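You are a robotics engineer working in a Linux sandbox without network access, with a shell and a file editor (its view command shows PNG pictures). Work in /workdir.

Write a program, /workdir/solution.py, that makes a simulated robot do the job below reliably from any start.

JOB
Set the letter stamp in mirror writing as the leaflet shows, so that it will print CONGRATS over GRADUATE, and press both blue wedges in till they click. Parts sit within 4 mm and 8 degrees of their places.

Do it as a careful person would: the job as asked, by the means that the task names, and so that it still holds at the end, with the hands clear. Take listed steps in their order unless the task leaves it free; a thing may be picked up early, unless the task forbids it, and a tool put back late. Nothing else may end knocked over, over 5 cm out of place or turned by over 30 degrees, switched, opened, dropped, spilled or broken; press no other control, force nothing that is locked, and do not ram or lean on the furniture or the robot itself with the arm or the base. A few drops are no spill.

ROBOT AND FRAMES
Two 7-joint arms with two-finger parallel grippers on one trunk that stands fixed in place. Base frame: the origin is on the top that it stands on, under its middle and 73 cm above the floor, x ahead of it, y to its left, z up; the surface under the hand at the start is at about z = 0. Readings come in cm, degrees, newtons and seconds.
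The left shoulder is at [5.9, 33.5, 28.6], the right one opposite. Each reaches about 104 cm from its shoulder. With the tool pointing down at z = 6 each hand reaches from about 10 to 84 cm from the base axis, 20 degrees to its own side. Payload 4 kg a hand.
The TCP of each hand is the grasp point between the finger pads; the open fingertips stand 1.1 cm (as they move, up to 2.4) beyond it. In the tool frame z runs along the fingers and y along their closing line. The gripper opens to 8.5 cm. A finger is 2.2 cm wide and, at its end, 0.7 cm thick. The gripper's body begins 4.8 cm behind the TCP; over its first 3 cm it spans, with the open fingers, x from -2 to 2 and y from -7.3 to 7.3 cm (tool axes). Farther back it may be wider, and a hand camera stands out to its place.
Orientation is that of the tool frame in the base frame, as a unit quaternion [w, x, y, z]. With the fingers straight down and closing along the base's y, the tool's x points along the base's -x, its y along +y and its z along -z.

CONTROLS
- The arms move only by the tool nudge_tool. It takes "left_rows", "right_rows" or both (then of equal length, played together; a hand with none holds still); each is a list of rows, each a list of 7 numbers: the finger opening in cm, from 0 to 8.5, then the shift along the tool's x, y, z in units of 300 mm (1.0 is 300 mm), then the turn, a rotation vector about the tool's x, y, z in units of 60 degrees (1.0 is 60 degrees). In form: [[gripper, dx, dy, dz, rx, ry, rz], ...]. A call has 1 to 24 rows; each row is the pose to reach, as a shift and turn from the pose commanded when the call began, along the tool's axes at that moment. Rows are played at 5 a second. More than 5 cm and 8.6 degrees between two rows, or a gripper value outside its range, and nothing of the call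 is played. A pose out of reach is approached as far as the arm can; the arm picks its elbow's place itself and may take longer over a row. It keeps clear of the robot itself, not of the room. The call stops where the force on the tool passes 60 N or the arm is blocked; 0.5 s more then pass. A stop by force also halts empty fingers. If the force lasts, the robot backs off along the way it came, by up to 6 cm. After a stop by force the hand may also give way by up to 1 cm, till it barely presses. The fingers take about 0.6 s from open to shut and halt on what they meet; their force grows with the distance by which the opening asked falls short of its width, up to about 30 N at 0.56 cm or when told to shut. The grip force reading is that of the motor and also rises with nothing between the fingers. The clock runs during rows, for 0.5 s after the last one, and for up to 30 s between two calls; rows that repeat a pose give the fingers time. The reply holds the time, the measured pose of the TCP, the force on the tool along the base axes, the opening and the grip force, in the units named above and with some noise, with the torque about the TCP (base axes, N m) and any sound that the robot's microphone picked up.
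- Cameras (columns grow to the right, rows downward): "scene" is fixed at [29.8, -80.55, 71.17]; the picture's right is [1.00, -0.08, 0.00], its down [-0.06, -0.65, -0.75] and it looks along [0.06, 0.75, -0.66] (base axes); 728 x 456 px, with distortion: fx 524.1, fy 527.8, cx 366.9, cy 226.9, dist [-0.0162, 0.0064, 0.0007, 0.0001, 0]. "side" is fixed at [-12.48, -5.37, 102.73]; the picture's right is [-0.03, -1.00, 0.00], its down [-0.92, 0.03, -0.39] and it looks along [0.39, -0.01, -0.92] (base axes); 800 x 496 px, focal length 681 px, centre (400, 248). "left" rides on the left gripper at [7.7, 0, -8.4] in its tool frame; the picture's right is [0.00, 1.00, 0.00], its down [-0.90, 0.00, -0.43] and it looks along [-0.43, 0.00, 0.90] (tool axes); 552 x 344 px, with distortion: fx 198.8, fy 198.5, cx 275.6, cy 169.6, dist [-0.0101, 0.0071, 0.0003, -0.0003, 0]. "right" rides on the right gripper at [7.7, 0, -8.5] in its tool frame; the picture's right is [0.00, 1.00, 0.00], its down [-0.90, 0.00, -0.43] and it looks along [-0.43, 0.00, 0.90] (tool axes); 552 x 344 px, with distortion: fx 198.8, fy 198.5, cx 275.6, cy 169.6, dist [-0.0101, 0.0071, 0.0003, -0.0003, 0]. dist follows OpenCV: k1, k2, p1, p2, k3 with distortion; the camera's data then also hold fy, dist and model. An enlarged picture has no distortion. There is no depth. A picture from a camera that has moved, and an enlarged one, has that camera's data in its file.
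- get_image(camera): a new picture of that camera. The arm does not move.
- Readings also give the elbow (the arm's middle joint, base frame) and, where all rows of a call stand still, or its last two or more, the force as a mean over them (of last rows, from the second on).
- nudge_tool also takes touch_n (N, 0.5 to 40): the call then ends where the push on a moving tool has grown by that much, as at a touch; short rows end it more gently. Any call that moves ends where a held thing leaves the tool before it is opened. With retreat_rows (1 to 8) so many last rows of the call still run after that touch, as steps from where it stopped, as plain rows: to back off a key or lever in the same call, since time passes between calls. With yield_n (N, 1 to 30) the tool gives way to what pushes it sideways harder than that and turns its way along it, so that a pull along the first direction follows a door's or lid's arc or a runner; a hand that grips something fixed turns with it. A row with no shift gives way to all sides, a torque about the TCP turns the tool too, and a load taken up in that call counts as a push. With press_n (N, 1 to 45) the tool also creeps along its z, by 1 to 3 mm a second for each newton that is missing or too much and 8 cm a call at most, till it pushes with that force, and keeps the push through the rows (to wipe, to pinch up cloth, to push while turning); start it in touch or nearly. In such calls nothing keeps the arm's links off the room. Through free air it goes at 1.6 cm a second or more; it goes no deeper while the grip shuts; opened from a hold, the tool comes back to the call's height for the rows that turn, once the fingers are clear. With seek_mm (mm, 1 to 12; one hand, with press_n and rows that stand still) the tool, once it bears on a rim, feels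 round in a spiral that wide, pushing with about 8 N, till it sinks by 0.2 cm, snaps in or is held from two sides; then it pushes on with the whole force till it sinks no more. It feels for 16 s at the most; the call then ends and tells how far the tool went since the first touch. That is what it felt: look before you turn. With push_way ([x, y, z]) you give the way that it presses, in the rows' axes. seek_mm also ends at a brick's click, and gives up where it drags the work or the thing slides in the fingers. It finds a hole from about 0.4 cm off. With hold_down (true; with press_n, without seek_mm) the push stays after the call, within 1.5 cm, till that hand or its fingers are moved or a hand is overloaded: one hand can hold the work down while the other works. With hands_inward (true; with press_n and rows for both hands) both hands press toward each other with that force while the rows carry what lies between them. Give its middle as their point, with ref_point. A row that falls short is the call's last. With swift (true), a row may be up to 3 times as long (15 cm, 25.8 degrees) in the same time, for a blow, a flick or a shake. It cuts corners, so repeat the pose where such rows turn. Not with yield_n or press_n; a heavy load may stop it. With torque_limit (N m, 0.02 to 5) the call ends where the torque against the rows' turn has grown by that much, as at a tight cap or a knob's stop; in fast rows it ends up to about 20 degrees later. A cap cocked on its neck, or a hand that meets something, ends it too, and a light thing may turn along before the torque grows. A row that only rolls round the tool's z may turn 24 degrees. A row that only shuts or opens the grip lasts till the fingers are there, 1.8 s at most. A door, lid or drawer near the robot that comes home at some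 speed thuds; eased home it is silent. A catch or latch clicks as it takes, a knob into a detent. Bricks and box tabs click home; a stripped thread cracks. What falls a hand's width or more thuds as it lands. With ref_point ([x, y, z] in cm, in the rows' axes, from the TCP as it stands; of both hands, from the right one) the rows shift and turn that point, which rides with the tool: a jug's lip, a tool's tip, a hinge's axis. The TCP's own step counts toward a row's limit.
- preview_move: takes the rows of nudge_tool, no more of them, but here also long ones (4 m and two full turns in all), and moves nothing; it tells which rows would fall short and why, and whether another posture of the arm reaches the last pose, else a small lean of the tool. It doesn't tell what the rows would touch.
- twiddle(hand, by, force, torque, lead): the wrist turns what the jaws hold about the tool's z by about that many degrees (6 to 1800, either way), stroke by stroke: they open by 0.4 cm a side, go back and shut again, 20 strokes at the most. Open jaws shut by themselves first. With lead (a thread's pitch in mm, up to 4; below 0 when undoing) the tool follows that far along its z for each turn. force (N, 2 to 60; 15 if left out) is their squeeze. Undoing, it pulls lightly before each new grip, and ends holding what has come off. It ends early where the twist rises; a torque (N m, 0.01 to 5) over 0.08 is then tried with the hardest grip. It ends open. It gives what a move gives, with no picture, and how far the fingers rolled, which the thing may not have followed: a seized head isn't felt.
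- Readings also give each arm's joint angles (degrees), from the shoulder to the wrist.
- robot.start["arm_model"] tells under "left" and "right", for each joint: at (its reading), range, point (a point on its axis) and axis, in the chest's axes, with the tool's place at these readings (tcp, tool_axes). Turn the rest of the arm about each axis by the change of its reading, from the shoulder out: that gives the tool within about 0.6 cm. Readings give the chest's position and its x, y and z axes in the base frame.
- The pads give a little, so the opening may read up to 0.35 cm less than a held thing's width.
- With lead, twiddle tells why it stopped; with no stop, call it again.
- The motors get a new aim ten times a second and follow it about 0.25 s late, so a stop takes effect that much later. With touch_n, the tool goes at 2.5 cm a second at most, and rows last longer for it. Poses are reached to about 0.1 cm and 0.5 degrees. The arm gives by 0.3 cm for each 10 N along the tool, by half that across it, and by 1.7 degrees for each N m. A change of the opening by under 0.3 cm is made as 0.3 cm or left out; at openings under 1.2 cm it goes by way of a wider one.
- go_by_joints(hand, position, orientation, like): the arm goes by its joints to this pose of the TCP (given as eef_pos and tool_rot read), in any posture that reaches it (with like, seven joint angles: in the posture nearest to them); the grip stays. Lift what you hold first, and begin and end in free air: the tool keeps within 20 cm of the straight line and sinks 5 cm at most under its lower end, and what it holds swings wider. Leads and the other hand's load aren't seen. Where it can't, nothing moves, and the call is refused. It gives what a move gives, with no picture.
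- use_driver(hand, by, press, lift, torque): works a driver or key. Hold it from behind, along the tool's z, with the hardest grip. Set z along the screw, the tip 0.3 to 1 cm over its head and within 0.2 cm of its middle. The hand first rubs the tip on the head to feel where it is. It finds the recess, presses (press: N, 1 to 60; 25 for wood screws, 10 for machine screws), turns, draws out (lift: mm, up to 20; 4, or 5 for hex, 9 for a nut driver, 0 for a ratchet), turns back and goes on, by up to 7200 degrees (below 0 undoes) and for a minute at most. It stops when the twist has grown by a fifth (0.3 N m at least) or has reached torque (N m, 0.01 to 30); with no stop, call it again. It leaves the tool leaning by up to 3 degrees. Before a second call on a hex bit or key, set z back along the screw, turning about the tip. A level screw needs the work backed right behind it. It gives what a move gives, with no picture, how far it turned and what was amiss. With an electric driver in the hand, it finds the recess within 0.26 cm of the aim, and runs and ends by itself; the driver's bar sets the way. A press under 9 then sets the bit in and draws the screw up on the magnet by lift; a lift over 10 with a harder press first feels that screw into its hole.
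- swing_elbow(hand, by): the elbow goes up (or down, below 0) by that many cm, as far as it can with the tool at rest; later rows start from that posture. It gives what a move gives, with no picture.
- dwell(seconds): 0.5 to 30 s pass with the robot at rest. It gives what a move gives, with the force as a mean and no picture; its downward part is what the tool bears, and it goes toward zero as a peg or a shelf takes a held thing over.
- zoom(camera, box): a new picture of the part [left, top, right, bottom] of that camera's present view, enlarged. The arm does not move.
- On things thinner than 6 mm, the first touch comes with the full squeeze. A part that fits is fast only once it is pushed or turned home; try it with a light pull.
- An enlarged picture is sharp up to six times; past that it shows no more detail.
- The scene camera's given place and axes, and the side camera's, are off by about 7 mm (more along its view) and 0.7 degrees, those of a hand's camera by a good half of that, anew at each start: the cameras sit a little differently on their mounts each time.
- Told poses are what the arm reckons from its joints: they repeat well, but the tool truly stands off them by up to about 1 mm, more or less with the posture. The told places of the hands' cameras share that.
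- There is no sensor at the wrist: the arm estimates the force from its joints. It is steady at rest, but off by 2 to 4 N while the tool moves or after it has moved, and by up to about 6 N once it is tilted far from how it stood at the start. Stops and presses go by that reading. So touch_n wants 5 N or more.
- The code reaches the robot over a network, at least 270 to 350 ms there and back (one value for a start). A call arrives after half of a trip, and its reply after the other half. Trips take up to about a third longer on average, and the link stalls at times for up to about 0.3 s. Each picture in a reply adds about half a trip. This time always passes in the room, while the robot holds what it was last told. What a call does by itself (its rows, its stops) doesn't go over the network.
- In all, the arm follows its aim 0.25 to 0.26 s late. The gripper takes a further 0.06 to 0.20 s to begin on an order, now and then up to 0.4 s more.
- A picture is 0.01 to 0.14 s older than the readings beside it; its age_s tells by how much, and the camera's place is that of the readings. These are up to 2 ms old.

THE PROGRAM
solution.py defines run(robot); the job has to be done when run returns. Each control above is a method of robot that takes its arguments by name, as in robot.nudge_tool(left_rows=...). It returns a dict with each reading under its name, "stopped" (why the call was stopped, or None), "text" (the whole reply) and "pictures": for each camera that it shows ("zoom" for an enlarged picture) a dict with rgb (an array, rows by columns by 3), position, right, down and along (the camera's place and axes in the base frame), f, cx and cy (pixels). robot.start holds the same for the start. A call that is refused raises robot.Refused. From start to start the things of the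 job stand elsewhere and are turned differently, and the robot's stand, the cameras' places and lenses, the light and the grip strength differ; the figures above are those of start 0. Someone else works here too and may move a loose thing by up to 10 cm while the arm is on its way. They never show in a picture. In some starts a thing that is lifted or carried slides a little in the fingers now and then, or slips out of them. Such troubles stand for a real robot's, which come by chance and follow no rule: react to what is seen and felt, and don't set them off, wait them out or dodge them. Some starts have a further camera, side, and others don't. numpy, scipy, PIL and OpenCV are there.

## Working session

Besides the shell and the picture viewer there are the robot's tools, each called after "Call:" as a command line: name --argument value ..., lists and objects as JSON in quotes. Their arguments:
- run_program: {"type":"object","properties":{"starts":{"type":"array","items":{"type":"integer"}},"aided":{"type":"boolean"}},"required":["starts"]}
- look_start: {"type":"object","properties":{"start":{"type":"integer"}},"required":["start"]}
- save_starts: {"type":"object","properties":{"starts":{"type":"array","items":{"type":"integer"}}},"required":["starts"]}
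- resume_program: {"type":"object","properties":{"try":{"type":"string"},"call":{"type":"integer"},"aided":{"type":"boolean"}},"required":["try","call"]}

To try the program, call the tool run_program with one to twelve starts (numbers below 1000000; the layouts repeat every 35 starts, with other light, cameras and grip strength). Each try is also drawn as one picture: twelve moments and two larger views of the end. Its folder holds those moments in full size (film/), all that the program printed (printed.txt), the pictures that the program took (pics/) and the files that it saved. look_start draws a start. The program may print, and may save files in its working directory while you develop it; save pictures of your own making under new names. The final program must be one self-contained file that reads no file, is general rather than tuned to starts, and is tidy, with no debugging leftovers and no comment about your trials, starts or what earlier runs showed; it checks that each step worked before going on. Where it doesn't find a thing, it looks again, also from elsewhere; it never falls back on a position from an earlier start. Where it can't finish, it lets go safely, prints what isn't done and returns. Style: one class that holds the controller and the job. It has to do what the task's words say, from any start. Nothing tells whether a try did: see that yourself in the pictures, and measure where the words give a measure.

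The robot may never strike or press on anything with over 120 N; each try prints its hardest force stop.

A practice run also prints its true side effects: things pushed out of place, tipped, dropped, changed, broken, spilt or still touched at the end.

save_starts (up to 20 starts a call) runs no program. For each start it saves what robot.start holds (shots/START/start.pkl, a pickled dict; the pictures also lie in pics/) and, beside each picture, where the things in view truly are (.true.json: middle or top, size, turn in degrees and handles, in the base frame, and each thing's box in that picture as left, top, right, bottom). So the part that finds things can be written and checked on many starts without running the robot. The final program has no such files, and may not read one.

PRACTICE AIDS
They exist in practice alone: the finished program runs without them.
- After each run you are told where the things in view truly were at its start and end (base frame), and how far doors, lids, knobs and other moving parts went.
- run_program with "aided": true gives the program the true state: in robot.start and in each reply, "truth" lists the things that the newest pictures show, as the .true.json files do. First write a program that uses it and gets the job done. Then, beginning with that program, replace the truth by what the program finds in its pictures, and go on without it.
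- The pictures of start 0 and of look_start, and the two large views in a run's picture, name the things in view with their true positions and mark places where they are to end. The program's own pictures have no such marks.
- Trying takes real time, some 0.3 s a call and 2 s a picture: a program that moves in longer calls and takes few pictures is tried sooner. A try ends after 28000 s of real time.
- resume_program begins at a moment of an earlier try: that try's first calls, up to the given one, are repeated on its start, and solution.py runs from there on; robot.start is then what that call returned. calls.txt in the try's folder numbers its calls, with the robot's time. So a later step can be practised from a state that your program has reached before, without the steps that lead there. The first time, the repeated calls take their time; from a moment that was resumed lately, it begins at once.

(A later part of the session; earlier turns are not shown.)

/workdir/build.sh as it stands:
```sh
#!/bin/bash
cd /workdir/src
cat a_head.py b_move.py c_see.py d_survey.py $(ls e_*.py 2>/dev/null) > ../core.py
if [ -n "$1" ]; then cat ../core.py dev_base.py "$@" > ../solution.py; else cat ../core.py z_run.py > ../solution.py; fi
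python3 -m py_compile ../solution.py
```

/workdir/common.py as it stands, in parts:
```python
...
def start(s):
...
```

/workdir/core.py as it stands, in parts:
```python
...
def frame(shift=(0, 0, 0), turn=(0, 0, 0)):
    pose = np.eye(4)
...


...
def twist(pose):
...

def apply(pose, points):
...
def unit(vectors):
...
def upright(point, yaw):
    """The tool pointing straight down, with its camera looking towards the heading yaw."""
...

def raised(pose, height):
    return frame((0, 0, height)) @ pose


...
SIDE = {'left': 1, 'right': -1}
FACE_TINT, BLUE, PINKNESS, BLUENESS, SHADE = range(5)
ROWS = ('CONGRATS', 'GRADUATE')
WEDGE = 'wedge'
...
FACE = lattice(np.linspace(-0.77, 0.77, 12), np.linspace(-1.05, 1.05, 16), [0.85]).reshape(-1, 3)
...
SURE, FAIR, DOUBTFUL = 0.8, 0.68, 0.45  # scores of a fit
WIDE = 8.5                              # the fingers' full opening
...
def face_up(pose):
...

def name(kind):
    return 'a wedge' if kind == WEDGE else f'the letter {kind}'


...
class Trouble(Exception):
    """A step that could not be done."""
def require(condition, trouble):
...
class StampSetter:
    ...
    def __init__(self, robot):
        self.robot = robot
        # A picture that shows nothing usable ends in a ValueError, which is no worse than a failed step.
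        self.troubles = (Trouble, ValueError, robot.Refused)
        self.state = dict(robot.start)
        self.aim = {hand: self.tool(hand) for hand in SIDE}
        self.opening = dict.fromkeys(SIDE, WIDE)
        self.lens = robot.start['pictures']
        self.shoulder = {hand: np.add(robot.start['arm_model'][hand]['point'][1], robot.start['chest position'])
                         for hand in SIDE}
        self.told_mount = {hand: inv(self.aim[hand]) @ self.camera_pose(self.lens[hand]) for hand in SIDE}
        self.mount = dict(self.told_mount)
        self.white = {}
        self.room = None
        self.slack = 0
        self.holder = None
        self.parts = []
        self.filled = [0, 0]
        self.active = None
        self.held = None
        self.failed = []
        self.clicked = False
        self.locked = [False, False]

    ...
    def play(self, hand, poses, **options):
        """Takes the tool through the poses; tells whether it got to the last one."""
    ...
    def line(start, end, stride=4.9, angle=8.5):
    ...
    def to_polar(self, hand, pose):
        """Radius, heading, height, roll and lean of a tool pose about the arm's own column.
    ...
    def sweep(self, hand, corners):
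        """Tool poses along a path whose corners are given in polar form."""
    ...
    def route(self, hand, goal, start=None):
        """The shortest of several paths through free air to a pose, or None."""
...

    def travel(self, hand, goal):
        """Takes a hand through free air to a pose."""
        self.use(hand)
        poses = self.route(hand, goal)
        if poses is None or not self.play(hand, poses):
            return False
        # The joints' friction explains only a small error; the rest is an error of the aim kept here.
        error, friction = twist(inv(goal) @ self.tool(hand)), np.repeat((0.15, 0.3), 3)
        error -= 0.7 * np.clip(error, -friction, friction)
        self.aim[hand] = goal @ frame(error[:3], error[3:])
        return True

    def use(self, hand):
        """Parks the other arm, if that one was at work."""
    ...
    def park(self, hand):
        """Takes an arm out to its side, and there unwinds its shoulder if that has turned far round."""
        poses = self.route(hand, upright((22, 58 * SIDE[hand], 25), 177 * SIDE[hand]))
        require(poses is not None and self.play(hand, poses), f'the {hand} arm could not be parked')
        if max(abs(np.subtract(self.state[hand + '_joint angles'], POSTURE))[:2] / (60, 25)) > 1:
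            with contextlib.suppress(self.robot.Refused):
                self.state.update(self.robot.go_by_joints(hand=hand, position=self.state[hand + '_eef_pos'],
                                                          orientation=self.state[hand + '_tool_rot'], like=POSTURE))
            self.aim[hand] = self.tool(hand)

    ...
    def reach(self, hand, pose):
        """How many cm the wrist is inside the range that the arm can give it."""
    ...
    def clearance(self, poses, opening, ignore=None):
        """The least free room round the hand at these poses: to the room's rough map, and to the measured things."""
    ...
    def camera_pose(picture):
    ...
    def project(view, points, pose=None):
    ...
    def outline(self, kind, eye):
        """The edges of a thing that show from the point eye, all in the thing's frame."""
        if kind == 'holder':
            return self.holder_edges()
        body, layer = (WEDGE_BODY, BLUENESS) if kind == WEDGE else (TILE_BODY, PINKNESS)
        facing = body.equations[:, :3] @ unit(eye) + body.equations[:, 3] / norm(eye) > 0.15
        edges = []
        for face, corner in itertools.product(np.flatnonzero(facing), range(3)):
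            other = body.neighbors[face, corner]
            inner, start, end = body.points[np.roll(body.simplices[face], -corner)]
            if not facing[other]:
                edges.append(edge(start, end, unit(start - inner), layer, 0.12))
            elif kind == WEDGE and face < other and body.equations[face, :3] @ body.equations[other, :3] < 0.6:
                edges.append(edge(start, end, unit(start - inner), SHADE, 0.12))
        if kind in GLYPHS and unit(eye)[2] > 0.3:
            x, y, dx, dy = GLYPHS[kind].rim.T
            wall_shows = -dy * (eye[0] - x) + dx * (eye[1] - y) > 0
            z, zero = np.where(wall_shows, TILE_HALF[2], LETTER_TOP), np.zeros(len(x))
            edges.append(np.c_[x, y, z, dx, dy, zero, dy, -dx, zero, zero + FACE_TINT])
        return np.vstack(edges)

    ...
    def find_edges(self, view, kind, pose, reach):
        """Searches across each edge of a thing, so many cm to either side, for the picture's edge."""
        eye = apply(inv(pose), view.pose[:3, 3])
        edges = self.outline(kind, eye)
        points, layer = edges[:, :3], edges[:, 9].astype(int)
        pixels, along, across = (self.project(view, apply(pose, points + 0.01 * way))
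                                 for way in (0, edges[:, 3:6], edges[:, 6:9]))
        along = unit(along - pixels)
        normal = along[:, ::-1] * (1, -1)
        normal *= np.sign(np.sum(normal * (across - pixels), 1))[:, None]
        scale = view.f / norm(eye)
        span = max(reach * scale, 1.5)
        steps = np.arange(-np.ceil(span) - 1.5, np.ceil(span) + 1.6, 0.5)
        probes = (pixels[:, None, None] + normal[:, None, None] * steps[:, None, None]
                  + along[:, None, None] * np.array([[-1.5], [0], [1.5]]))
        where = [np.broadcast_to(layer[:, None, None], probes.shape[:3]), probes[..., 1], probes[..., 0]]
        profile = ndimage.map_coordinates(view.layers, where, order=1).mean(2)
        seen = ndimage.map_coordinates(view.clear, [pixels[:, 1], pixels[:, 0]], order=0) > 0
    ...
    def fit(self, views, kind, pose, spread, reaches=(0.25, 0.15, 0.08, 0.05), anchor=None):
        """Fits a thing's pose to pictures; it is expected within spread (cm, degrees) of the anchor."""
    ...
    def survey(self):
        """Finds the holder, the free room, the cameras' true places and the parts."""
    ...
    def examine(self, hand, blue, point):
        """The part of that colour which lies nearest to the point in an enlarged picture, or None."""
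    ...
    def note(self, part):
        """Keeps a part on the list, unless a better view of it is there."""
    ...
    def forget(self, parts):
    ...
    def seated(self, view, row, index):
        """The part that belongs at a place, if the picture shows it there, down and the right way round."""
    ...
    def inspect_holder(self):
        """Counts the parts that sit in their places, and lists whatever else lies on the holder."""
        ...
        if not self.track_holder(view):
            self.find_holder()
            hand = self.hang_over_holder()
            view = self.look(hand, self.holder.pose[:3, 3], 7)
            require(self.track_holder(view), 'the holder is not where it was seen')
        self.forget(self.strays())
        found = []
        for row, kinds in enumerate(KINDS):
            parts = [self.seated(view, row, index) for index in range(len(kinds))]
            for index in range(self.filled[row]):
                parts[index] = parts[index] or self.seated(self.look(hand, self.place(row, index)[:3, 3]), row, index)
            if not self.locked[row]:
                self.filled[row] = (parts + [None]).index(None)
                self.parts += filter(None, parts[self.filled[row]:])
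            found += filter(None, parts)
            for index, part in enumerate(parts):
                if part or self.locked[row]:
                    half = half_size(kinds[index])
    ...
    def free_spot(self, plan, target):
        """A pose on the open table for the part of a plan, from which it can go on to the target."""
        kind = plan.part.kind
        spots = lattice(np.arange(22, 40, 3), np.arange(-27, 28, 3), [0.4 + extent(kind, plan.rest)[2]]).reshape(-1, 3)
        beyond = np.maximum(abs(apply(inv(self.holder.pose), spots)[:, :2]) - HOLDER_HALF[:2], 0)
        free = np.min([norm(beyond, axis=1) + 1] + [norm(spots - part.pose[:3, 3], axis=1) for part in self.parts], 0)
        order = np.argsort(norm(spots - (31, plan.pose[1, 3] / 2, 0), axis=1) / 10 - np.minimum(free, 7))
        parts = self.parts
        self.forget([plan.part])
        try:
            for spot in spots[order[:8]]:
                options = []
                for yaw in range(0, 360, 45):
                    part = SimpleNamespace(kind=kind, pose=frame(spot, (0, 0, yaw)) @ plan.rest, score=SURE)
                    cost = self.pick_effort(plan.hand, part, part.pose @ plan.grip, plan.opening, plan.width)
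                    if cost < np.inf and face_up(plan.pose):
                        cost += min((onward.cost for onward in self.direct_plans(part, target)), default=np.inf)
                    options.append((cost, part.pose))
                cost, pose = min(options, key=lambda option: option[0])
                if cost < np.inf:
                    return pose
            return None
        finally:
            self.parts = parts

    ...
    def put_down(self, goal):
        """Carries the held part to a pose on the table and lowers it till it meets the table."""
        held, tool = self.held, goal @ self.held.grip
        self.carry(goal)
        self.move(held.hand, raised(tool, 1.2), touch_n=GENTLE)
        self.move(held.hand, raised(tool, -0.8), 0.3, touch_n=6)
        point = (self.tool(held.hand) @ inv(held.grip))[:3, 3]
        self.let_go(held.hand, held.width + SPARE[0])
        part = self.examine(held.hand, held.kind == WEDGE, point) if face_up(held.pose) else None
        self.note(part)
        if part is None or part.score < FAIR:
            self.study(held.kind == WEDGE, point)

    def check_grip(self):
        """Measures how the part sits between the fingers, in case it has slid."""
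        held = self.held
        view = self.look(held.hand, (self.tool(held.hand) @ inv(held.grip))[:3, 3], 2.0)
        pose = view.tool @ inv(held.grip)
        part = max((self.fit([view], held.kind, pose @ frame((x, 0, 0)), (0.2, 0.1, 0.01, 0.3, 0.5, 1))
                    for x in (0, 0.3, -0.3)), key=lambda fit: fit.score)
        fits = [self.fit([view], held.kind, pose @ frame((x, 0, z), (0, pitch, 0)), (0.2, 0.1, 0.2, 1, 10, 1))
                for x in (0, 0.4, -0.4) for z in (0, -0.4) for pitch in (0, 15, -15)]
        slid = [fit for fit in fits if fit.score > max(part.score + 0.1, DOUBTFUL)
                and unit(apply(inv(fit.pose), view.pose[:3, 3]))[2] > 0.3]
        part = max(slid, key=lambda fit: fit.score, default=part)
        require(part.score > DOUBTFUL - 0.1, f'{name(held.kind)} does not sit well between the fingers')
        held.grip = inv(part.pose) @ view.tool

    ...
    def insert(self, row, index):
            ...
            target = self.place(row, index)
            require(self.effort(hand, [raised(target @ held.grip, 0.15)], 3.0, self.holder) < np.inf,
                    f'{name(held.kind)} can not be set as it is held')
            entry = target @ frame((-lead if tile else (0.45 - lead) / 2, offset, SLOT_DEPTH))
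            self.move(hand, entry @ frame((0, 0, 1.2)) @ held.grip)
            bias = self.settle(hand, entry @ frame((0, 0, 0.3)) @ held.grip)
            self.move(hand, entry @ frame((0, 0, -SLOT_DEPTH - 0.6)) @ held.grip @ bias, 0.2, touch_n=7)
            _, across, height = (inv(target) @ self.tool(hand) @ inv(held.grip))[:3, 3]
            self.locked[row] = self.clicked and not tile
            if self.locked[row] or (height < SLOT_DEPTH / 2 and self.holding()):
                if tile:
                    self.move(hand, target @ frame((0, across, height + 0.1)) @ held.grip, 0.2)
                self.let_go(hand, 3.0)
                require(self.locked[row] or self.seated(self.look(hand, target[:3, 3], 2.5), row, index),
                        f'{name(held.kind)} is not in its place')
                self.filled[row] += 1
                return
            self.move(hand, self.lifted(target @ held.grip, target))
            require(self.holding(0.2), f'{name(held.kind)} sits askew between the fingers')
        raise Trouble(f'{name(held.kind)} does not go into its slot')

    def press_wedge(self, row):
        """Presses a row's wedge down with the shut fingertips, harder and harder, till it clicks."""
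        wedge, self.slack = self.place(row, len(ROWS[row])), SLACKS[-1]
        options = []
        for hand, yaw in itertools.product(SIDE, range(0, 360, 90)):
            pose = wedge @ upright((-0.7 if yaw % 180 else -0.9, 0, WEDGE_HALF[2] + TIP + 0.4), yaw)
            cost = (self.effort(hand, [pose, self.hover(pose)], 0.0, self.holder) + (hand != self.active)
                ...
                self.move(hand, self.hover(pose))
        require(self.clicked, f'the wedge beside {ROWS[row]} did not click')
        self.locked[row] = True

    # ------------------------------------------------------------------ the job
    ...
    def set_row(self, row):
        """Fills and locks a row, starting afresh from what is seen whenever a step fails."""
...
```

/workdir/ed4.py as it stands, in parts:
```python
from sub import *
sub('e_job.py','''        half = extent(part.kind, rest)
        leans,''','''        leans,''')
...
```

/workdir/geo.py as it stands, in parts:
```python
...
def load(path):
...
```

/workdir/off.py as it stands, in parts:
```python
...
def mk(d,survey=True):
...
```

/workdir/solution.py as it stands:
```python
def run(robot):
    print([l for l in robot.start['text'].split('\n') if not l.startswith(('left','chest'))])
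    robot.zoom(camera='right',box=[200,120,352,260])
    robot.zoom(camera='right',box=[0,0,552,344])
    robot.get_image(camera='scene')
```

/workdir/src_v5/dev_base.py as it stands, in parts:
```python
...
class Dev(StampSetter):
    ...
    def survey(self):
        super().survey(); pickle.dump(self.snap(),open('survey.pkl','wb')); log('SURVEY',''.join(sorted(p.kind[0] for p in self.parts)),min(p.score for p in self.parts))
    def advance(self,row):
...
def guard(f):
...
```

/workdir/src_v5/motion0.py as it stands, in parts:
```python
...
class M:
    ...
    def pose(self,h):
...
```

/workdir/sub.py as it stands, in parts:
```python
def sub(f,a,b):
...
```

```bash
cd /workdir && python - <<'E'
import glob,re,ast
import numpy as np
n=0
for f in sorted(glob.glob('runs/02[2-8]*/log.txt')):
    L=open(f).read().split('\n'); lean=None
    for i,l in enumerate(L):
        if l.startswith('PLAN'): plan=l
        if l.startswith('grip wedge'):
            n+=1
            m=re.match(r'grip wedge (\[.*?\]) tight (\S+) loose (\S+) (\[.*?\])',l)
            t=ast.literal_eval(m[1]); g=re.search(r'grip (\[.*?\])',plan)[1]
            if abs(t[4])>4 or float(m[2])<0.6:
                nxt=[x[:60] for x in L[i:i+25] if x.startswith(('is_set','TROUBLE'))][:1]
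                print(f[5:18],t,m[2],m[3],g,nxt)
print(n)
E
cat > o170.py <<'E'
exec(open('off.py').read())
import json
R='runs/029_start170'
print(glob.glob('runs/*_start30')+glob.glob('runs/*_start65'))
s=mk(sorted(glob.glob('runs/*_start30'))[-1]); s.room=s.room.astype(float); s.parts=[]; s.filled=[9,8]; s.slack=0
fs=sorted(glob.glob(R+'/pics/*_zoom.json'))
for f in fs[-5:]:
    p=json.load(open(f))
    for h in ('left',):
        t=s.camera_pose(p)@inv(s.told_mount[h]); print(f[-13:],t[:3,3],s.to_polar(h,t),s.clearance([t],WIDE),s.reach(h,t))
s.aim={'left':t}; s.opening={'left':WIDE}; s.held=None
goal=upright((22,58,25),177)
print(s.route('left',goal,t) is not None)
first,last=s.to_polar('left',t),s.to_polar('left',goal)
paths=[[first,last]]
for height in (0,13,20):
    up=[np.r_[p[:2],max(p[2],height),p[3:]] for p in (first,last)]
    paths.append([first,*up,last])
    for x,y in itertools.product((30,24),(0,-24)):
        hub=s.to_polar('left',upright((x,y,max(up[0][2],up[1][2])),0))[:3]
        paths.append([first,up[0],np.r_[hub,first[3:]],np.r_[hub,last[3:]],up[1],last])
for path in paths:
    corners=[b for a,b in itertools.pairwise([None]+path) if a is None or norm(a-b)>1e-6]
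    poses=s.sweep('left',corners); c=[min(s.clearance([p],WIDE)) for p in poses]; k=np.argmin(c)
    print(len(poses),min(s.reach('left',p) for p in poses).round(2),np.round(min(c),2),k,poses[k][:3,3])
E
python o170.py
```

```text
022_start27/l [-0.14, -0.03, -0.44, -1.34, -4.1, -0.78] 0.712 0.999 [-1.0, 0.0, 2.65, -18.82, 0.0, 179.01] ['is_set True wedge [-0.12, 0.04, -3.37] 0.744']
022_start32/l [-0.05, -0.05, -0.07, -0.07, -4.81, -0.15] 0.677 0.999 [-0.5, 0.0, 2.53, 0.0, -0.0, 180.0] []
022_start33/l [0.04, -0.0, -0.04, 0.95, -4.75, 1.05] 0.71 1.0 [-0.5, 0.0, 2.53, 0.0, -0.0, 180.0] ['is_set True wedge [-0.02, -0.02, -0.86] 0.685']
022_start34/l [0.09, -0.04, -0.32, 0.14, -6.93, -0.48] 0.879 1.0 [0.24, 0.0, 2.65, 0.0, 24.0, 0.0] ['is_set True wedge [-0.14, -0.01, -0.88] 1.0']
024_start90/l [0.32, 0.06, -0.57, -0.17, -4.62, -0.03] 0.696 1.0 [0.24, 0.0, 2.65, 0.0, 24.0, 0.0] ['is_set False wedge [-0.22, -0.0, -8.0] 0.812']
024_start90/l [0.36, -0.0, -0.48, -0.32, -25.03, 0.19] 0.748 1.0 [0.24, 0.0, 2.65, 0.0, 24.0, 0.0] ['TROUBLE a wedge can not be set as it is held t 1809.7']
024_start90/l [0.41, 0.01, -0.61, -0.22, -22.23, 0.1] 0.778 1.0 [0.24, 0.0, 2.65, 0.0, 24.0, 0.0] ['is_set True wedge [0.22, -0.02, -0.35] 0.66']
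026_start90/l [0.19, 0.0, -0.36, -0.13, -7.29, 0.51] 0.774 1.0 [0.24, 0.0, 2.65, 0.0, 24.0, 0.0] ['is_set True wedge [-0.02, 0.04, -2.72] 1.0']
027_start150/ [0.0, -0.04, -0.08, 0.1, -5.0, 0.3] 0.682 1.0 [-0.5, 0.0, 2.53, 0.0, -0.0, 180.0] []
028_start154/ [0.06, 0.01, -0.04, 0.16, -4.15, 0.41] 0.879 0.985 [-0.5, 0.0, 2.53, 0.0, -0.0, 180.0] []
028_start157/ [-0.1, -0.05, 0.01, -0.17, -6.11, -0.31] 0.698 1.0 [-0.5, 0.0, 2.53, 0.0, -0.0, 180.0] []
028_start158/ [-0.03, -0.04, -0.0, -0.05, -4.57, 0.13] 0.719 1.0 [-0.5, 0.0, 2.53, 0.0, -0.0, 180.0] []
89
['runs/022_start30']
505_zoom.json [32.99 -5.9  28.04] [ 47.81 -55.59  28.04 325.6    0.11  -0.1 ] (np.float64(18.600975026286438), np.float64(31.596588152183145)) 14.850890977923193
506_zoom.json [32.98 -5.86 28.04] [ 47.77 -55.57  28.04 325.62   0.07  -0.13] (np.float64(18.587113524638124), np.float64(31.593526302897295)) 14.899165903309765
510_zoom.json [ 10.42 -13.43  13.11] [ 47.18 -84.59  13.11 264.42   0.12  -0.24] (np.float64(3.1727634713673645), np.float64(16.651685693687654)) 21.952478860687677
516_zoom.json [  1.45 -17.42   8.03] [ 51.16 -95.07   8.03 184.93  -0.05   0.13] (np.float64(1.3009713096218432), np.float64(11.593263142774527)) 19.21293268754482
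519_zoom.json [ -7.61 -13.41  13.05] [  48.87 -106.13   13.05  106.21    0.24   -0.08] (np.float64(1.0704104356212083), np.float64(16.59744809954136)) 20.278699120385532
False
32 14.6 -1.6 18 [42.69 27.45 20.14]
32 14.6 -1.6 18 [42.69 27.45 20.14]
31 14.6 -1.25 1 [  0.41 -13.62  15.22]
44 3.38 -1.79 5 [ 10.9  -22.47  19.57]
30 14.6 -2.18 2 [  3.73 -12.04  16.63]
43 5.26 -2.02 5 [ 12.09 -22.62  21.02]
32 14.6 -1.6 18 [42.69 27.45 20.14]
31 14.6 -1.25 1 [  0.41 -13.62  15.22]
44 3.38 -1.79 5 [ 10.9  -22.47  19.57]
30 14.6 -2.18 2 [  3.73 -12.04  16.63]
43 5.26 -2.02 5 [ 12.09 -22.62  21.02]
34 14.6 -1.56 20 [42.69 27.45 22.97]
33 14.6 -1.25 3 [  0.41 -13.62  20.91]
45 3.38 -2.03 7 [ 13.06 -22.98  23.  ]
31 14.6 -2.17 4 [  4.91 -11.72  21.67]
45 5.26 -2.02 7 [ 12.09 -22.62  23.33]
```

```bash
cd /workdir && python - <<'E'
exec(open('sub.py').read())
import subprocess
def where(t):
    r=[f for f in ('a_head.py','b_move.py','c_see.py','d_survey.py','e_job.py') if t in open('src/'+f).read()]; assert len(r)==1,(t,r); return r[0]
def S(a,b): sub(where(a),a,b)
# dead ends
S("""        self.active = None
        self.held = None
""","""        self.active = None
        self.trail = []
        self.held = None
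""")
S('''def raised(pose, height):''','''def parking(hand):
    return upright((22, 58 * SIDE[hand], 25), 177 * SIDE[hand])


def raised(pose, height):''')
S('''    def travel(self, hand, goal):
        """Takes a hand through free air to a pose."""
        self.use(hand)
        poses = self.route(hand, goal)
        if poses is None or not self.play(hand, poses):
            return False
''','''    def follow_route(self, hand, goal):
        """Follows a route to a pose; out of a dead end the hand first goes back the way it came."""
        poses = self.route(hand, goal)
        while poses is None and self.trail and self.route(hand, parking(hand)) is None:
            leg = self.trail.pop()
            here = np.argmin([norm(twist(inv(self.aim[hand]) @ pose)) for pose in leg])
            self.play(hand, self.line(self.aim[hand], leg[here]) + leg[:here][::-1])
            poses = self.route(hand, goal)
        if poses is None:
            return False
        self.trail.append([self.aim[hand], *poses])
        return self.play(hand, poses)

    def travel(self, hand, goal):
        """Takes a hand through free air to a pose."""
        self.use(hand)
        if not self.follow_route(hand, goal):
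            return False
''')
S('''        poses = self.route(hand, upright((22, 58 * SIDE[hand], 25), 177 * SIDE[hand]))
        require(poses is not None and self.play(hand, poses), f'the {hand} arm could not be parked')
''','''        require(self.follow_route(hand, parking(hand)), f'the {hand} arm could not be parked')
        self.trail = []
''')
# wedge pitch
S('''def name(kind):''','''def facing(view, pose):
    """How squarely a picture shows a part's face: 1 from straight above it, -1 from straight behind."""
    return unit(apply(inv(pose), view.pose[:3, 3]))[2]


def name(kind):''')
S('''        eye = apply(inv(pose), view.pose[:3, 3])
        facing = unit(eye)[2]
        pixels = self.project(view, apply(pose, FACE * (1, 1, 1 if facing > 0 else -0.85)))
        face = ndimage.map_coordinates(view.layers[FACE_TINT], pixels.T[::-1], order=1)
        if facing > 0.3:
            return unit(face - face.mean()) @ self.face(letter, eye)
        return max(0.75 - face.std() / 60, 0) if facing < -0.3 else 0.6
''','''        side = facing(view, pose)
        pixels = self.project(view, apply(pose, FACE * (1, 1, 1 if side > 0 else -0.85)))
        face = ndimage.map_coordinates(view.layers[FACE_TINT], pixels.T[::-1], order=1)
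        if side > 0.3:
            return unit(face - face.mean()) @ self.face(letter, apply(inv(pose), view.pose[:3, 3]))
        return max(0.75 - face.std() / 60, 0) if side < -0.3 else 0.6
''')
S('''        facing = body.equations[:, :3] @ unit(eye) + body.equations[:, 3] / norm(eye) > 0.15
        edges = []
        for face, corner in itertools.product(np.flatnonzero(facing), range(3)):''','''        shows = body.equations[:, :3] @ unit(eye) + body.equations[:, 3] / norm(eye) > 0.15
        edges = []
        for face, corner in itertools.product(np.flatnonzero(shows), range(3)):''')
S("            if not facing[other]:","            if not shows[other]:")
S('''        fits = [self.fit([view], held.kind, pose @ frame((x, 0, z), (0, pitch, 0)), (0.2, 0.1, 0.2, 1, 10, 1))
                for x in (0, 0.4, -0.4) for z in (0, -0.4) for pitch in (0, 15, -15)]
        slid = [fit for fit in fits if fit.score > max(part.score + 0.1, DOUBTFUL)
                and unit(apply(inv(fit.pose), view.pose[:3, 3]))[2] > 0.3]
        part = max(slid, key=lambda fit: fit.score, default=part)
''','''        # A wedge that is seen face on shows too little of its pitch and depth.
        if held.kind != WEDGE or facing(view, pose) < 0.95:
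            fits = [self.fit([view], held.kind, pose @ frame((x, 0, z), (0, pitch, 0)), (0.2, 0.1, 0.2, 1, 10, 1))
                    for x in (0, 0.4, -0.4) for z in (0, -0.4) for pitch in (0, 15, -15)]
            slid = [fit for fit in fits if fit.score > max(part.score + 0.1, DOUBTFUL) and facing(view, fit.pose) > 0.3]
            part = max(slid, key=lambda fit: fit.score, default=part)
''')
# wedge that does not click
S('''        require(self.clicked, f'the wedge beside {ROWS[row]} did not click')
        self.locked[row] = True
''','''        self.locked[row] = self.clicked
        if not self.clicked:
            self.filled[row] -= 1
            raise Trouble(f'the wedge beside {ROWS[row]} did not click')
''')
S('''            parts = [self.seated(view, row, index) for index in range(len(kinds))]
            for index''','''            # Only a wedge that was set and has not failed to click is taken to stand the right way up.
            parts = [self.seated(view, row, index) for index in range(max(len(ROWS[row]), self.filled[row]))]
            for index''')
S('''        part = self.examine(held.hand, held.kind == WEDGE, point) if face_up(held.pose) else None
''','''        part = self.examine(held.hand, False, point) if face_up(held.pose) and held.kind != WEDGE else None
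''')
S('''        self.forget([plan.part])
        self.note(part)
        require(part and''','''        self.forget([plan.part])
        # A wedge that has moved may have tipped over, and is left to be found and studied anew.
        if part and (kind != WEDGE or norm((part.pose - plan.pose)[:3, 3]) < 0.8):
            self.note(part)
        require(part and''')
E
cat > src/dev_t.py <<'E'
def run(robot):
    d=Dev(robot); d.filled=[9,8]; d.locked=[True,False]
    def go():
        if robot.start['right_eef_pos'][2]>15: d.filled=[9,9]
        d.survey(); d.set_row(1); print(d.inspect_holder(),d.locked)
    guard(go)
E
./build.sh dev_t.py; sed -n '/def resume/,$p' src/dev_res.py | head -3; grep -n "arm_model\|start\[" core.py; python - <<'E'
import re
print(max(len(l) for l in open('/workdir/core.py').read().split('\n')))
E
```

```text
def resume(robot,R,pk):
    d=Dev.__new__(Dev); d.robot=robot; d.state=dict(robot.start); d.slack=0
    d.__dict__.update(pickle.load(open('/workdir/runs/'+R+'/survey.pkl','rb'))); room=d.room
234:        self.lens = robot.start['pictures']
235:        self.shoulder = {hand: np.add(robot.start['arm_model'][hand]['point'][1], robot.start['chest position'])
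283:        turn, shift = turn_of(inv(start) @ end), end[:3, 3] - start[:3, 3]
317:            length = norm((change[0], np.radians(change[1]) * max(start[0], end[0]), change[2]))
120
```

```bash
cd /workdir && ls shots | head -3; cat > src/dev_t.py <<'E'
def run(robot):
    st=dict(robot.start); st['pictures']={h:robot.get_image(camera=h)['pictures'][h] for h in SIDE}
    st['arm_model']=pickle.load(open('/workdir/shots/0/start.pkl','rb'))['arm_model']
    class W:
        start=st
        def __getattr__(s,k): return getattr(robot,k)
    d=Dev(W()); d.filled=[9,8]; d.locked=[True,False]; d.limit=8
    def go():
        if st['clock']>1000: d.filled=[9,9]
        d.survey(); d.set_row(1); print(d.inspect_holder(),d.locked)
    guard(go)
E
./build.sh dev_t.py; ls shots/0/start.pkl
```

```text
0
1
10
shots/0/start.pkl
```

Call:
resume_program --try "029_start170" --call 449

```text
start 170: the program ran to its end; ended at 1084 s after 150 calls; force stops 0; side effects: none; picture: runs/032_start170/film.png
truly, at the start (base frame, cm): stamp holder middle [29.7, -1.5, 1.2], turned -90.0 degrees; letter c tile middle [18.9, -1.8, 1.3], turned -79.0 degrees; letter o tile middle [37.4, 15.2, 1.3], turned 35.0 degrees; letter n tile middle [15.0, 9.6, 1.1], turned 9.0 degrees; letter g tile middle [30.6, -28.9, 1.3], turned 83.0 degrees; letter r tile middle [38.5, -28.3, 1.1], turned -44.0 degrees; letter a tile middle [20.0, -8.5, 1.3], turned -111.0 degrees; letter t tile middle [15.4, -16.2, 1.2], turned -131.0 degrees; letter s tile middle [22.4, -24.3, 1.3], turned 113.0 degrees; letter g tile middle [43.2, -10.1, 0.9], turned -106.0 degrees; letter r tile middle [9.9, -13.4, 0.9], turned 180.0 degrees; letter a tile middle [26.5, -17.9, 1.3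], turned -104.0 degrees; letter d tile middle [28.1, 29.1, 1.3], turned 15.0 degrees; letter u tile middle [14.7, 24.6, 1.1], turned 96.0 degrees; letter a tile middle [38.3, 0.1, 1.1], turned 117.0 degrees; letter t tile middle [19.4, 1.8, 1.3], turned 108.0 degrees
truly, at the end (base frame, cm): stamp holder middle [29.7, -1.7, 1.2], turned -90.0 degrees; letter c tile middle [32.0, -8.8, 2.2], turned -90.0 degrees; letter o tile middle [32.0, -7.0, 2.2], turned -90.0 degrees; letter n tile middle [31.9, -5.1, 2.2], turned 90.0 degrees; letter g tile middle [27.4, -8.8, 2.2], turned -90.0 degrees; letter r tile middle [31.9, -1.5, 2.2], turned -90.0 degrees; letter a tile middle [31.9, 0.3, 2.2], turned -90.0 degrees; letter t tile middle [27.5, 2.1, 2.2], turned -90.0 degrees; letter s tile middle [32.0, 3.9, 2.2], turned 90.0 degrees; letter g tile middle [31.9, -3.3, 2.2], turned -90.0 degrees; letter r tile middle [27.5, -7.0, 2.2], turned -90.0 degrees; letter a tile middle [27.5, -5.1, 2.2], turned -90.0 degrees; letter d tile middle [27.4, -3.3, 2.2], turned -90.0 degrees; letter u tile middle [27.4, -1.5, 2.2], turned -90.0 degrees; letter a tile middle [27.4, 0.3, 2.2], turned -90.0 degrees; letter t tile middle [32.0, 2.1, 2.2], turned -90.0 degrees
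18 [True, True]
```

Call:
resume_program --try "029_start174" --call 626

```text
start 174: the program ran to its end; ended at 1271 s after 57 calls; force stops 0; side effects: none; picture: runs/033_start174/film.png
truly, at the start (base frame, cm): stamp holder middle [30.1, 7.4, 1.2], turned -21.0 degrees; letter c tile middle [33.3, 22.7, 1.3], turned 143.0 degrees; letter o tile middle [43.3, 24.8, 1.1], turned -60.0 degrees; letter n tile middle [36.1, 28.1, 1.3], turned -137.0 degrees; letter g tile middle [45.2, -5.8, 0.9], turned 172.0 degrees; letter r tile middle [43.3, -16.1, 1.1], turned -71.0 degrees; letter a tile middle [20.3, -4.6, 1.2], turned 162.0 degrees; letter t tile middle [28.1, -21.5, 1.3], turned -161.0 degrees; letter s tile middle [31.4, -26.5, 1.3], turned -24.0 degrees; letter g tile middle [40.1, -8.1, 1.3], turned -7.0 degrees; letter r tile middle [21.3, -20.2, 1.3], turned 92.0 degrees; letter a tile middle [17.1, -25.3, 0.9], turned 89.0 degrees; letter d tile middle [20.8, 18.7, 1.3], turned -143.0 degrees; letter u tile middle [37.8, 33.9, 1.3], turned -65.0 degrees; letter a tile middle [29.5, 28.4, 1.3], turned 48.0 degrees; letter t tile middle [43.1, 31.9, 1.2], turned 50.0 degrees
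truly, at the end (base frame, cm): stamp holder middle [30.3, 7.4, 1.2], turned -21.0 degrees; letter c tile middle [37.7, 7.0, 2.2], turned -21.0 degrees; letter o tile middle [36.0, 7.6, 2.2], turned -21.0 degrees; letter n tile middle [34.4, 8.3, 2.2], turned 159.0 degrees; letter g tile middle [36.1, 2.8, 2.2], turned -21.0 degrees; letter r tile middle [34.4, 3.4, 2.2], turned -21.0 degrees; letter a tile middle [32.8, 4.0, 2.2], turned -21.0 degrees; letter t tile middle [27.6, 10.8, 2.2], turned -21.0 degrees; letter s tile middle [25.9, 11.5, 2.2], turned 159.0 degrees; letter g tile middle [32.7, 8.9, 2.2], turned -21.0 degrees; letter r tile middle [31.0, 9.5, 2.2], turned -21.0 degrees; letter a tile middle [27.7, 6.0, 2.2], turned -21.0 degrees; letter d tile middle [31.1, 4.7, 2.2], turned -21.0 degrees; letter u tile middle [29.4, 5.4, 2.2], turned -21.0 degrees; letter a tile middle [29.3, 10.2, 2.2], turned -21.0 degrees; letter t tile middle [26.0, 6.6, 2.2], turned -21.0 degrees
CRASH ValueError('min() iterable argument is empty') ['guard', 'go', 'survey']
```

```bash
cd /workdir; sed -i 's/min(p.score for p in self.parts))/min((p.score for p in self.parts),default=0))/' src/dev_base.py && ./build.sh dev_t.py; grep -E "^(STUD|PLAN|TROUBLE|PARKED|SURVEY|grip|is_set|PRESSED|INSPECTED|STOCK)" runs/032_start170/log.txt | cut -c1-190; awk '/^STUDY/{f=1} f&&/^play/{print} /^PLAN/{if(f)exit}' runs/032_start170/log.txt | cut -c1-70
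```

```text
PARKED  left 786.2 [-15.0, 2.0, 45.0, 116.0, -2.0, 62.0, 64.0] [21.98, 58.01, 24.96]
PARKED  right 794.4 [-47.0, 2.0, 11.0, 116.0, -1.0, 62.0, 61.0] [22.14, -57.94, 25.08]
PARKED  left 808.1 [-23.0, 2.0, 36.0, 116.0, -1.0, 62.0, 63.0] [22.06, 58.01, 24.95]
PARKED  right 861.8 [-60.0, 3.0, -2.0, 115.0, -0.0, 62.0, 60.0] [21.99, -57.97, 24.92]
STOCK {'wedge': 1}
STUDY True [1.24, -13.03, 1.0] {}
STUDIED [(0.86, 4)] wedge [2.22, -13.27, 1.25, -89.08, 12.97, -13.08] s0.86 v1.00 30s
STOCKED {} Tw
SURVEY Tw 0.48
INSPECTED 17 [9, 8] []
PLAN RELAY left wedge [2.22, -13.27, 1.25, -89.08, 12.97, -13.08] s0.86 v1.00 cost 5.272 grip [0.0, -2.33, -0.0, 69.28, -69.28, 69.28] open 2.3 slack 0 rest [-69.28, 69.28, -69.28] 9.2s
STUDY True [30.95, -18.01, 1.67] {'wedge': 1}
STUDIED [(0.92, 2)] wedge [30.98, -18.04, 1.57, 42.03, -100.87, -101.11] s0.92 v1.00 22s
INSPECTED 17 [9, 8] []
PLAN RELAY left wedge [30.98, -18.04, 1.57, 42.03, -100.87, -101.11] s0.92 v1.00 cost 0.894 grip [-0.0, 2.39, 0.99, -42.89, -42.89, -82.39] open 2.3 slack 0 rest [15.69, 15.69, 89.0] 11.3s
STUDY True [21.98, -17.96, 1.44] {'wedge': 1}
STUDIED [(0.96, 0)] wedge [22.06, -17.97, 1.08, -0.09, -0.32, 90.5] s0.96 v1.00 24s
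INSPECTED 17 [9, 8] []
PLAN direct left wedge [22.06, -17.97, 1.08, -0.09, -0.32, 90.5] s0.96 v1.00 cost 0.056 grip [-0.5, 0.0, 2.53, 0.0, -0.0, 180.0] open 3.3 slack 0 rest [0.0, 0.0, 0.0] 2.1s
grip wedge [0.0, 0.05, -0.0, -0.02, -1.62, -0.23] tight 1.0 loose 1.0 [-0.03, 0.01, -0.07, 0.15, -2.93, -0.18]
is_set True wedge [0.06, -0.03, 0.19] 0.685
PRESSED 48
INSPECTED 18 [9, 9] []
play left 15 True t 912.8 at [1.37, -17.07, 7.87] err [0.04, -0.13, 0.
play left 12 True t 917.8 at [-7.74, -13.13, 12.81] err [-0.02, -0.1, 
play left 13 True t 924.2 at [1.28, -17.07, 7.82] err [0.03, -0.0, 0.1
play left 12 True t 927.5 at [10.25, -13.14, 12.97] err [0.01, 0.11, 0
play left 5 True t 937.8 at [23.69, -1.53, 13.93] err [-0.0, -0.01, 0.
```

Call:
resume_program --try "029_start174" --call 626

```text
start 174: the program ran to its end; ended at 1699 s after 225 calls; force stops 0; side effects: none; picture: runs/034_start174/film.png
truly, at the start (base frame, cm): stamp holder middle [30.1, 7.4, 1.2], turned -21.0 degrees; letter c tile middle [33.3, 22.7, 1.3], turned 143.0 degrees; letter o tile middle [43.3, 24.8, 1.1], turned -60.0 degrees; letter n tile middle [36.1, 28.1, 1.3], turned -137.0 degrees; letter g tile middle [45.2, -5.8, 0.9], turned 172.0 degrees; letter r tile middle [43.3, -16.1, 1.1], turned -71.0 degrees; letter a tile middle [20.3, -4.6, 1.2], turned 162.0 degrees; letter t tile middle [28.1, -21.5, 1.3], turned -161.0 degrees; letter s tile middle [31.4, -26.5, 1.3], turned -24.0 degrees; letter g tile middle [40.1, -8.1, 1.3], turned -7.0 degrees; letter r tile middle [21.3, -20.2, 1.3], turned 92.0 degrees; letter a tile middle [17.1, -25.3, 0.9], turned 89.0 degrees; letter d tile middle [20.8, 18.7, 1.3], turned -143.0 degrees; letter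 u tile middle [37.8, 33.9, 1.3], turned -65.0 degrees; letter a tile middle [29.5, 28.4, 1.3], turned 48.0 degrees; letter t tile middle [43.1, 31.9, 1.2], turned 50.0 degrees
truly, at the end (base frame, cm): stamp holder middle [30.5, 7.4, 1.2], turned -21.0 degrees; letter c tile middle [37.9, 6.9, 2.2], turned -21.0 degrees; letter o tile middle [36.2, 7.6, 2.2], turned -21.0 degrees; letter n tile middle [34.6, 8.2, 2.2], turned 159.0 degrees; letter g tile middle [36.3, 2.7, 2.2], turned -21.0 degrees; letter r tile middle [34.6, 3.4, 2.2], turned -21.0 degrees; letter a tile middle [33.0, 4.0, 2.2], turned -21.0 degrees; letter t tile middle [27.8, 10.8, 2.2], turned -21.0 degrees; letter s tile middle [26.2, 11.5, 2.2], turned 159.0 degrees; letter g tile middle [32.9, 8.9, 2.2], turned -21.0 degrees; letter r tile middle [31.2, 9.5, 2.2], turned -21.0 degrees; letter a tile middle [27.9, 6.0, 2.2], turned -21.0 degrees; letter d tile middle [31.3, 4.7, 2.2], turned -21.0 degrees; letter u tile middle [29.6, 5.4, 2.2], turned -21.0 degrees; letter a tile middle [29.5, 10.2, 2.2], turned -21.0 degrees; letter t tile middle [26.2, 6.6, 2.2], turned -21.0 degrees
1351 the wedge beside GRADUATE did not click
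1449 a wedge is not where it was seen
18 [True, True]
```

```bash
cd /workdir; grep -E "^(STUD|PLAN|TROUBLE|SURVEY|grip|is_set|PRESSED|INSPECTED|STOCK)" runs/034_start174/log.txt | cut -c1-200; python - <<'E'
import glob,cv2,numpy as np
ims=[]
for R in ('032_start170','034_start174'):
    fs=sorted(glob.glob('runs/%s/pics/*_zoom.png'%R),key=lambda f:int(f.split('/')[-1].split('_')[0]))
    ims.append(cv2.resize(cv2.imread(fs[-1]),(700,436)))
cv2.imwrite('v/a.png',np.hstack(ims))
E
```

```text
SURVEY  0
TROUBLE the wedge beside GRADUATE did not click t 1351.7
STUDY True [23.02, 7.98, 3.07] {'wedge': 1}
STUDIED [(0.64, 1)] wedge [22.86, 7.9, 1.93, 16.54, 89.14, -16.17] s0.64 v1.00 44s
INSPECTED 17 [9, 8] ['wedge [22.86, 7.9, 1.93, 16.54, 89.14, -16.17] s0.64 v1.00']
STOCK {}
STOCKED {} w
STUDY True [23.1, 8.0, 3.06] {'wedge': 1}
STUDIED [(0.64, 1)] wedge [22.87, 7.91, 1.91, 16.48, 89.0, -16.1] s0.64 v1.00 42s
INSPECTED 17 [9, 8] ['wedge [22.87, 7.91, 1.91, 16.48, 89.0, -16.1] s0.64 v1.00']
PLAN RELAY right wedge [22.87, 7.91, 1.91, 16.48, 89.0, -16.1] s0.64 v1.00 cost 6.079 grip [-2.53, 0.0, -0.45, -127.28, -0.0, 127.28] open 3.3 slack 0 rest [0.0, 90.0, 0.0] 34.7s
TROUBLE a wedge is not where it was seen t 1449.6
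STUDY True [23.1, 7.99, 3.08] {'wedge': 1}
STUDIED [(0.64, 1)] wedge [22.86, 7.91, 1.89, 16.16, 86.99, -15.92] s0.64 v1.00 43s
INSPECTED 17 [9, 8] ['wedge [22.86, 7.91, 1.89, 16.16, 86.99, -15.92] s0.64 v1.00']
STOCK {}
STOCKED {} w
STUDY True [23.0, 7.98, 3.08] {'wedge': 1}
STUDIED [(0.58, 3)] wedge [22.88, 7.92, 1.94, 113.03, -21.23, 118.72] s0.58 v1.00 44s
INSPECTED 17 [9, 8] ['wedge [22.88, 7.92, 1.94, 113.03, -21.23, 118.72] s0.58 v1.00']
PLAN RELAY right wedge [22.88, 7.92, 1.94, 113.03, -21.23, 118.72] s0.58 v1.00 cost 6.268 grip [2.53, 0.0, -0.45, -127.28, -0.0, -127.28] open 3.3 slack 0 rest [127.28, 0.0, 127.28] 33.2s
STUDY True [27.99, -2.96, 1.03] {'wedge': 1}
STUDIED [(0.94, 1)] wedge [28.03, -2.87, 1.07, 100.63, 41.01, -101.95] s0.94 v1.00 27s
INSPECTED 17 [9, 8] []
PLAN RELAY left wedge [28.03, -2.87, 1.07, 100.63, 41.01, -101.95] s0.94 v1.00 cost 1.201 grip [-2.47, -0.0, 0.9, -109.58, -0.0, 142.8] open 3.3 slack 0 rest [0.0, 20.0, 0.0] 21.4s
STUDY True [34.06, -5.98, 1.28] {'wedge': 1}
STUDIED [(0.94, 0)] wedge [34.19, -5.81, 1.03, 0.23, -0.34, 44.74] s0.94 v1.00 25s
INSPECTED 17 [9, 8] []
PLAN direct left wedge [34.19, -5.81, 1.03, 0.23, -0.34, 44.74] s0.94 v1.00 cost 0.117 grip [-0.5, 0.0, 2.53, 0.0, -0.0, 180.0] open 3.3 slack 0 rest [0.0, 0.0, 0.0] 2.3s
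grip wedge [0.02, -0.05, -0.37, 0.22, -3.62, -0.29] tight 0.618 loose 0.944 [0.07, 0.02, -0.31, 0.33, -3.65, -0.29]
is_set True wedge [-0.01, 0.06, 0.46] 0.654
PRESSED 59
INSPECTED 18 [9, 9] []
```

View /workdir/v/a.png

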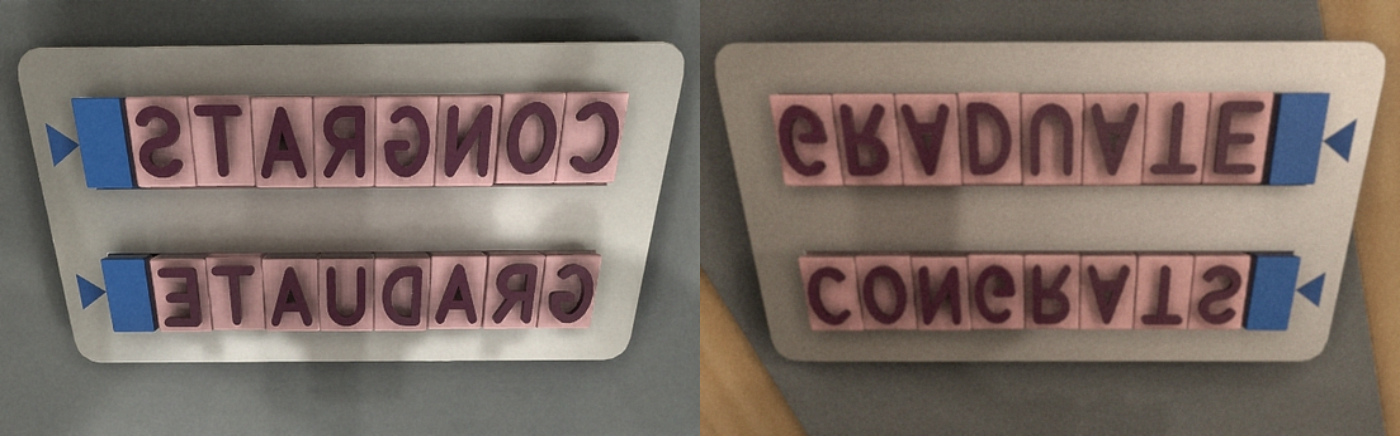

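```bash
cd /workdir && ./build.sh && python -c "import solution" && wc -l solution.py && diff final_029.py solution.py; python -m pyflakes solution.py 2>&1 | head
```

```text
1381 solution.py
52a53,56
> def parking(hand):
>     return upright((22, 58 * SIDE[hand], 25), 177 * SIDE[hand])
> 
> 
177a182,186
> def facing(view, pose):
>     """How squarely a picture shows a part's face: 1 from straight above it, -1 from straight behind."""
>     return unit(apply(inv(pose), view.pose[:3, 3]))[2]
> 
> 
236a246
>         self.trail = []
346a357,369
>     def follow_route(self, hand, goal):
>         """Follows a route to a pose; out of a dead end the hand first goes back the way it came."""
>         poses = self.route(hand, goal)
>         while poses is None and self.trail and self.route(hand, parking(hand)) is None:
>             leg = self.trail.pop()
>             here = np.argmin([norm(twist(inv(self.aim[hand]) @ pose)) for pose in leg])
>             self.play(hand, self.line(self.aim[hand], leg[here]) + leg[:here][::-1])
>             poses = self.route(hand, goal)
>         if poses is None:
>             return False
>         self.trail.append([self.aim[hand], *poses])
>         return self.play(hand, poses)
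> 
350,351c373
<         poses = self.route(hand, goal)
<         if poses is None or not self.play(hand, poses):
---
>         if not self.follow_route(hand, goal):
367,368c389,390
<         poses = self.route(hand, upright((22, 58 * SIDE[hand], 25), 177 * SIDE[hand]))
<         require(poses is not None and self.play(hand, poses), f'the {hand} arm could not be parked')
---
>         require(self.follow_route(hand, parking(hand)), f'the {hand} arm could not be parked')
>         self.trail = []
502c524
<         facing = body.equations[:, :3] @ unit(eye) + body.equations[:, 3] / norm(eye) > 0.15
---
>         shows = body.equations[:, :3] @ unit(eye) + body.equations[:, 3] / norm(eye) > 0.15
504c526
<         for face, corner in itertools.product(np.flatnonzero(facing), range(3)):
---
>         for face, corner in itertools.product(np.flatnonzero(shows), range(3)):
507c529
<             if not facing[other]:
---
>             if not shows[other]:
610,612c632,633
<         eye = apply(inv(pose), view.pose[:3, 3])
<         facing = unit(eye)[2]
<         pixels = self.project(view, apply(pose, FACE * (1, 1, 1 if facing > 0 else -0.85)))
---
>         side = facing(view, pose)
>         pixels = self.project(view, apply(pose, FACE * (1, 1, 1 if side > 0 else -0.85)))
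614,616c635,637
<         if facing > 0.3:
<             return unit(face - face.mean()) @ self.face(letter, eye)
<         return max(0.75 - face.std() / 60, 0) if facing < -0.3 else 0.6
---
>         if side > 0.3:
>             return unit(face - face.mean()) @ self.face(letter, apply(inv(pose), view.pose[:3, 3]))
>         return max(0.75 - face.std() / 60, 0) if side < -0.3 else 0.6
985c1006,1007
<             parts = [self.seated(view, row, index) for index in range(len(kinds))]
---
>             # Only a wedge that was set and has not failed to click is taken to stand the right way up.
>             parts = [self.seated(view, row, index) for index in range(max(len(ROWS[row]), self.filled[row]))]
1146c1168,1170
<         self.note(part)
---
>         # A wedge that has moved may have tipped over, and is left to be found and studied anew.
>         if part and (kind != WEDGE or norm((part.pose - plan.pose)[:3, 3]) < 0.8):
>             self.note(part)
1189c1213
<         part = self.examine(held.hand, held.kind == WEDGE, point) if face_up(held.pose) else None
---
>         part = self.examine(held.hand, False, point) if face_up(held.pose) and held.kind != WEDGE else None
1201,1205c1225,1230
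<         fits = [self.fit([view], held.kind, pose @ frame((x, 0, z), (0, pitch, 0)), (0.2, 0.1, 0.2, 1, 10, 1))
<                 for x in (0, 0.4, -0.4) for z in (0, -0.4) for pitch in (0, 15, -15)]
<         slid = [fit for fit in fits if fit.score > max(part.score + 0.1, DOUBTFUL)
<                 and unit(apply(inv(fit.pose), view.pose[:3, 3]))[2] > 0.3]
<         part = max(slid, key=lambda fit: fit.score, default=part)
---
>         # A wedge that is seen face on shows too little of its pitch and depth.
>         if held.kind != WEDGE or facing(view, pose) < 0.95:
>             fits = [self.fit([view], held.kind, pose @ frame((x, 0, z), (0, pitch, 0)), (0.2, 0.1, 0.2, 1, 10, 1))
>                     for x in (0, 0.4, -0.4) for z in (0, -0.4) for pitch in (0, 15, -15)]
>             slid = [fit for fit in fits if fit.score > max(part.score + 0.1, DOUBTFUL) and facing(view, fit.pose) > 0.3]
>             part = max(slid, key=lambda fit: fit.score, default=part)
1271,1272c1296,1299
<         require(self.clicked, f'the wedge beside {ROWS[row]} did not click')
<         self.locked[row] = True
---
>         self.locked[row] = self.clicked
>         if not self.clicked:
>             self.filled[row] -= 1
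>             raise Trouble(f'the wedge beside {ROWS[row]} did not click')
python3.13: No module named pyflakes
```

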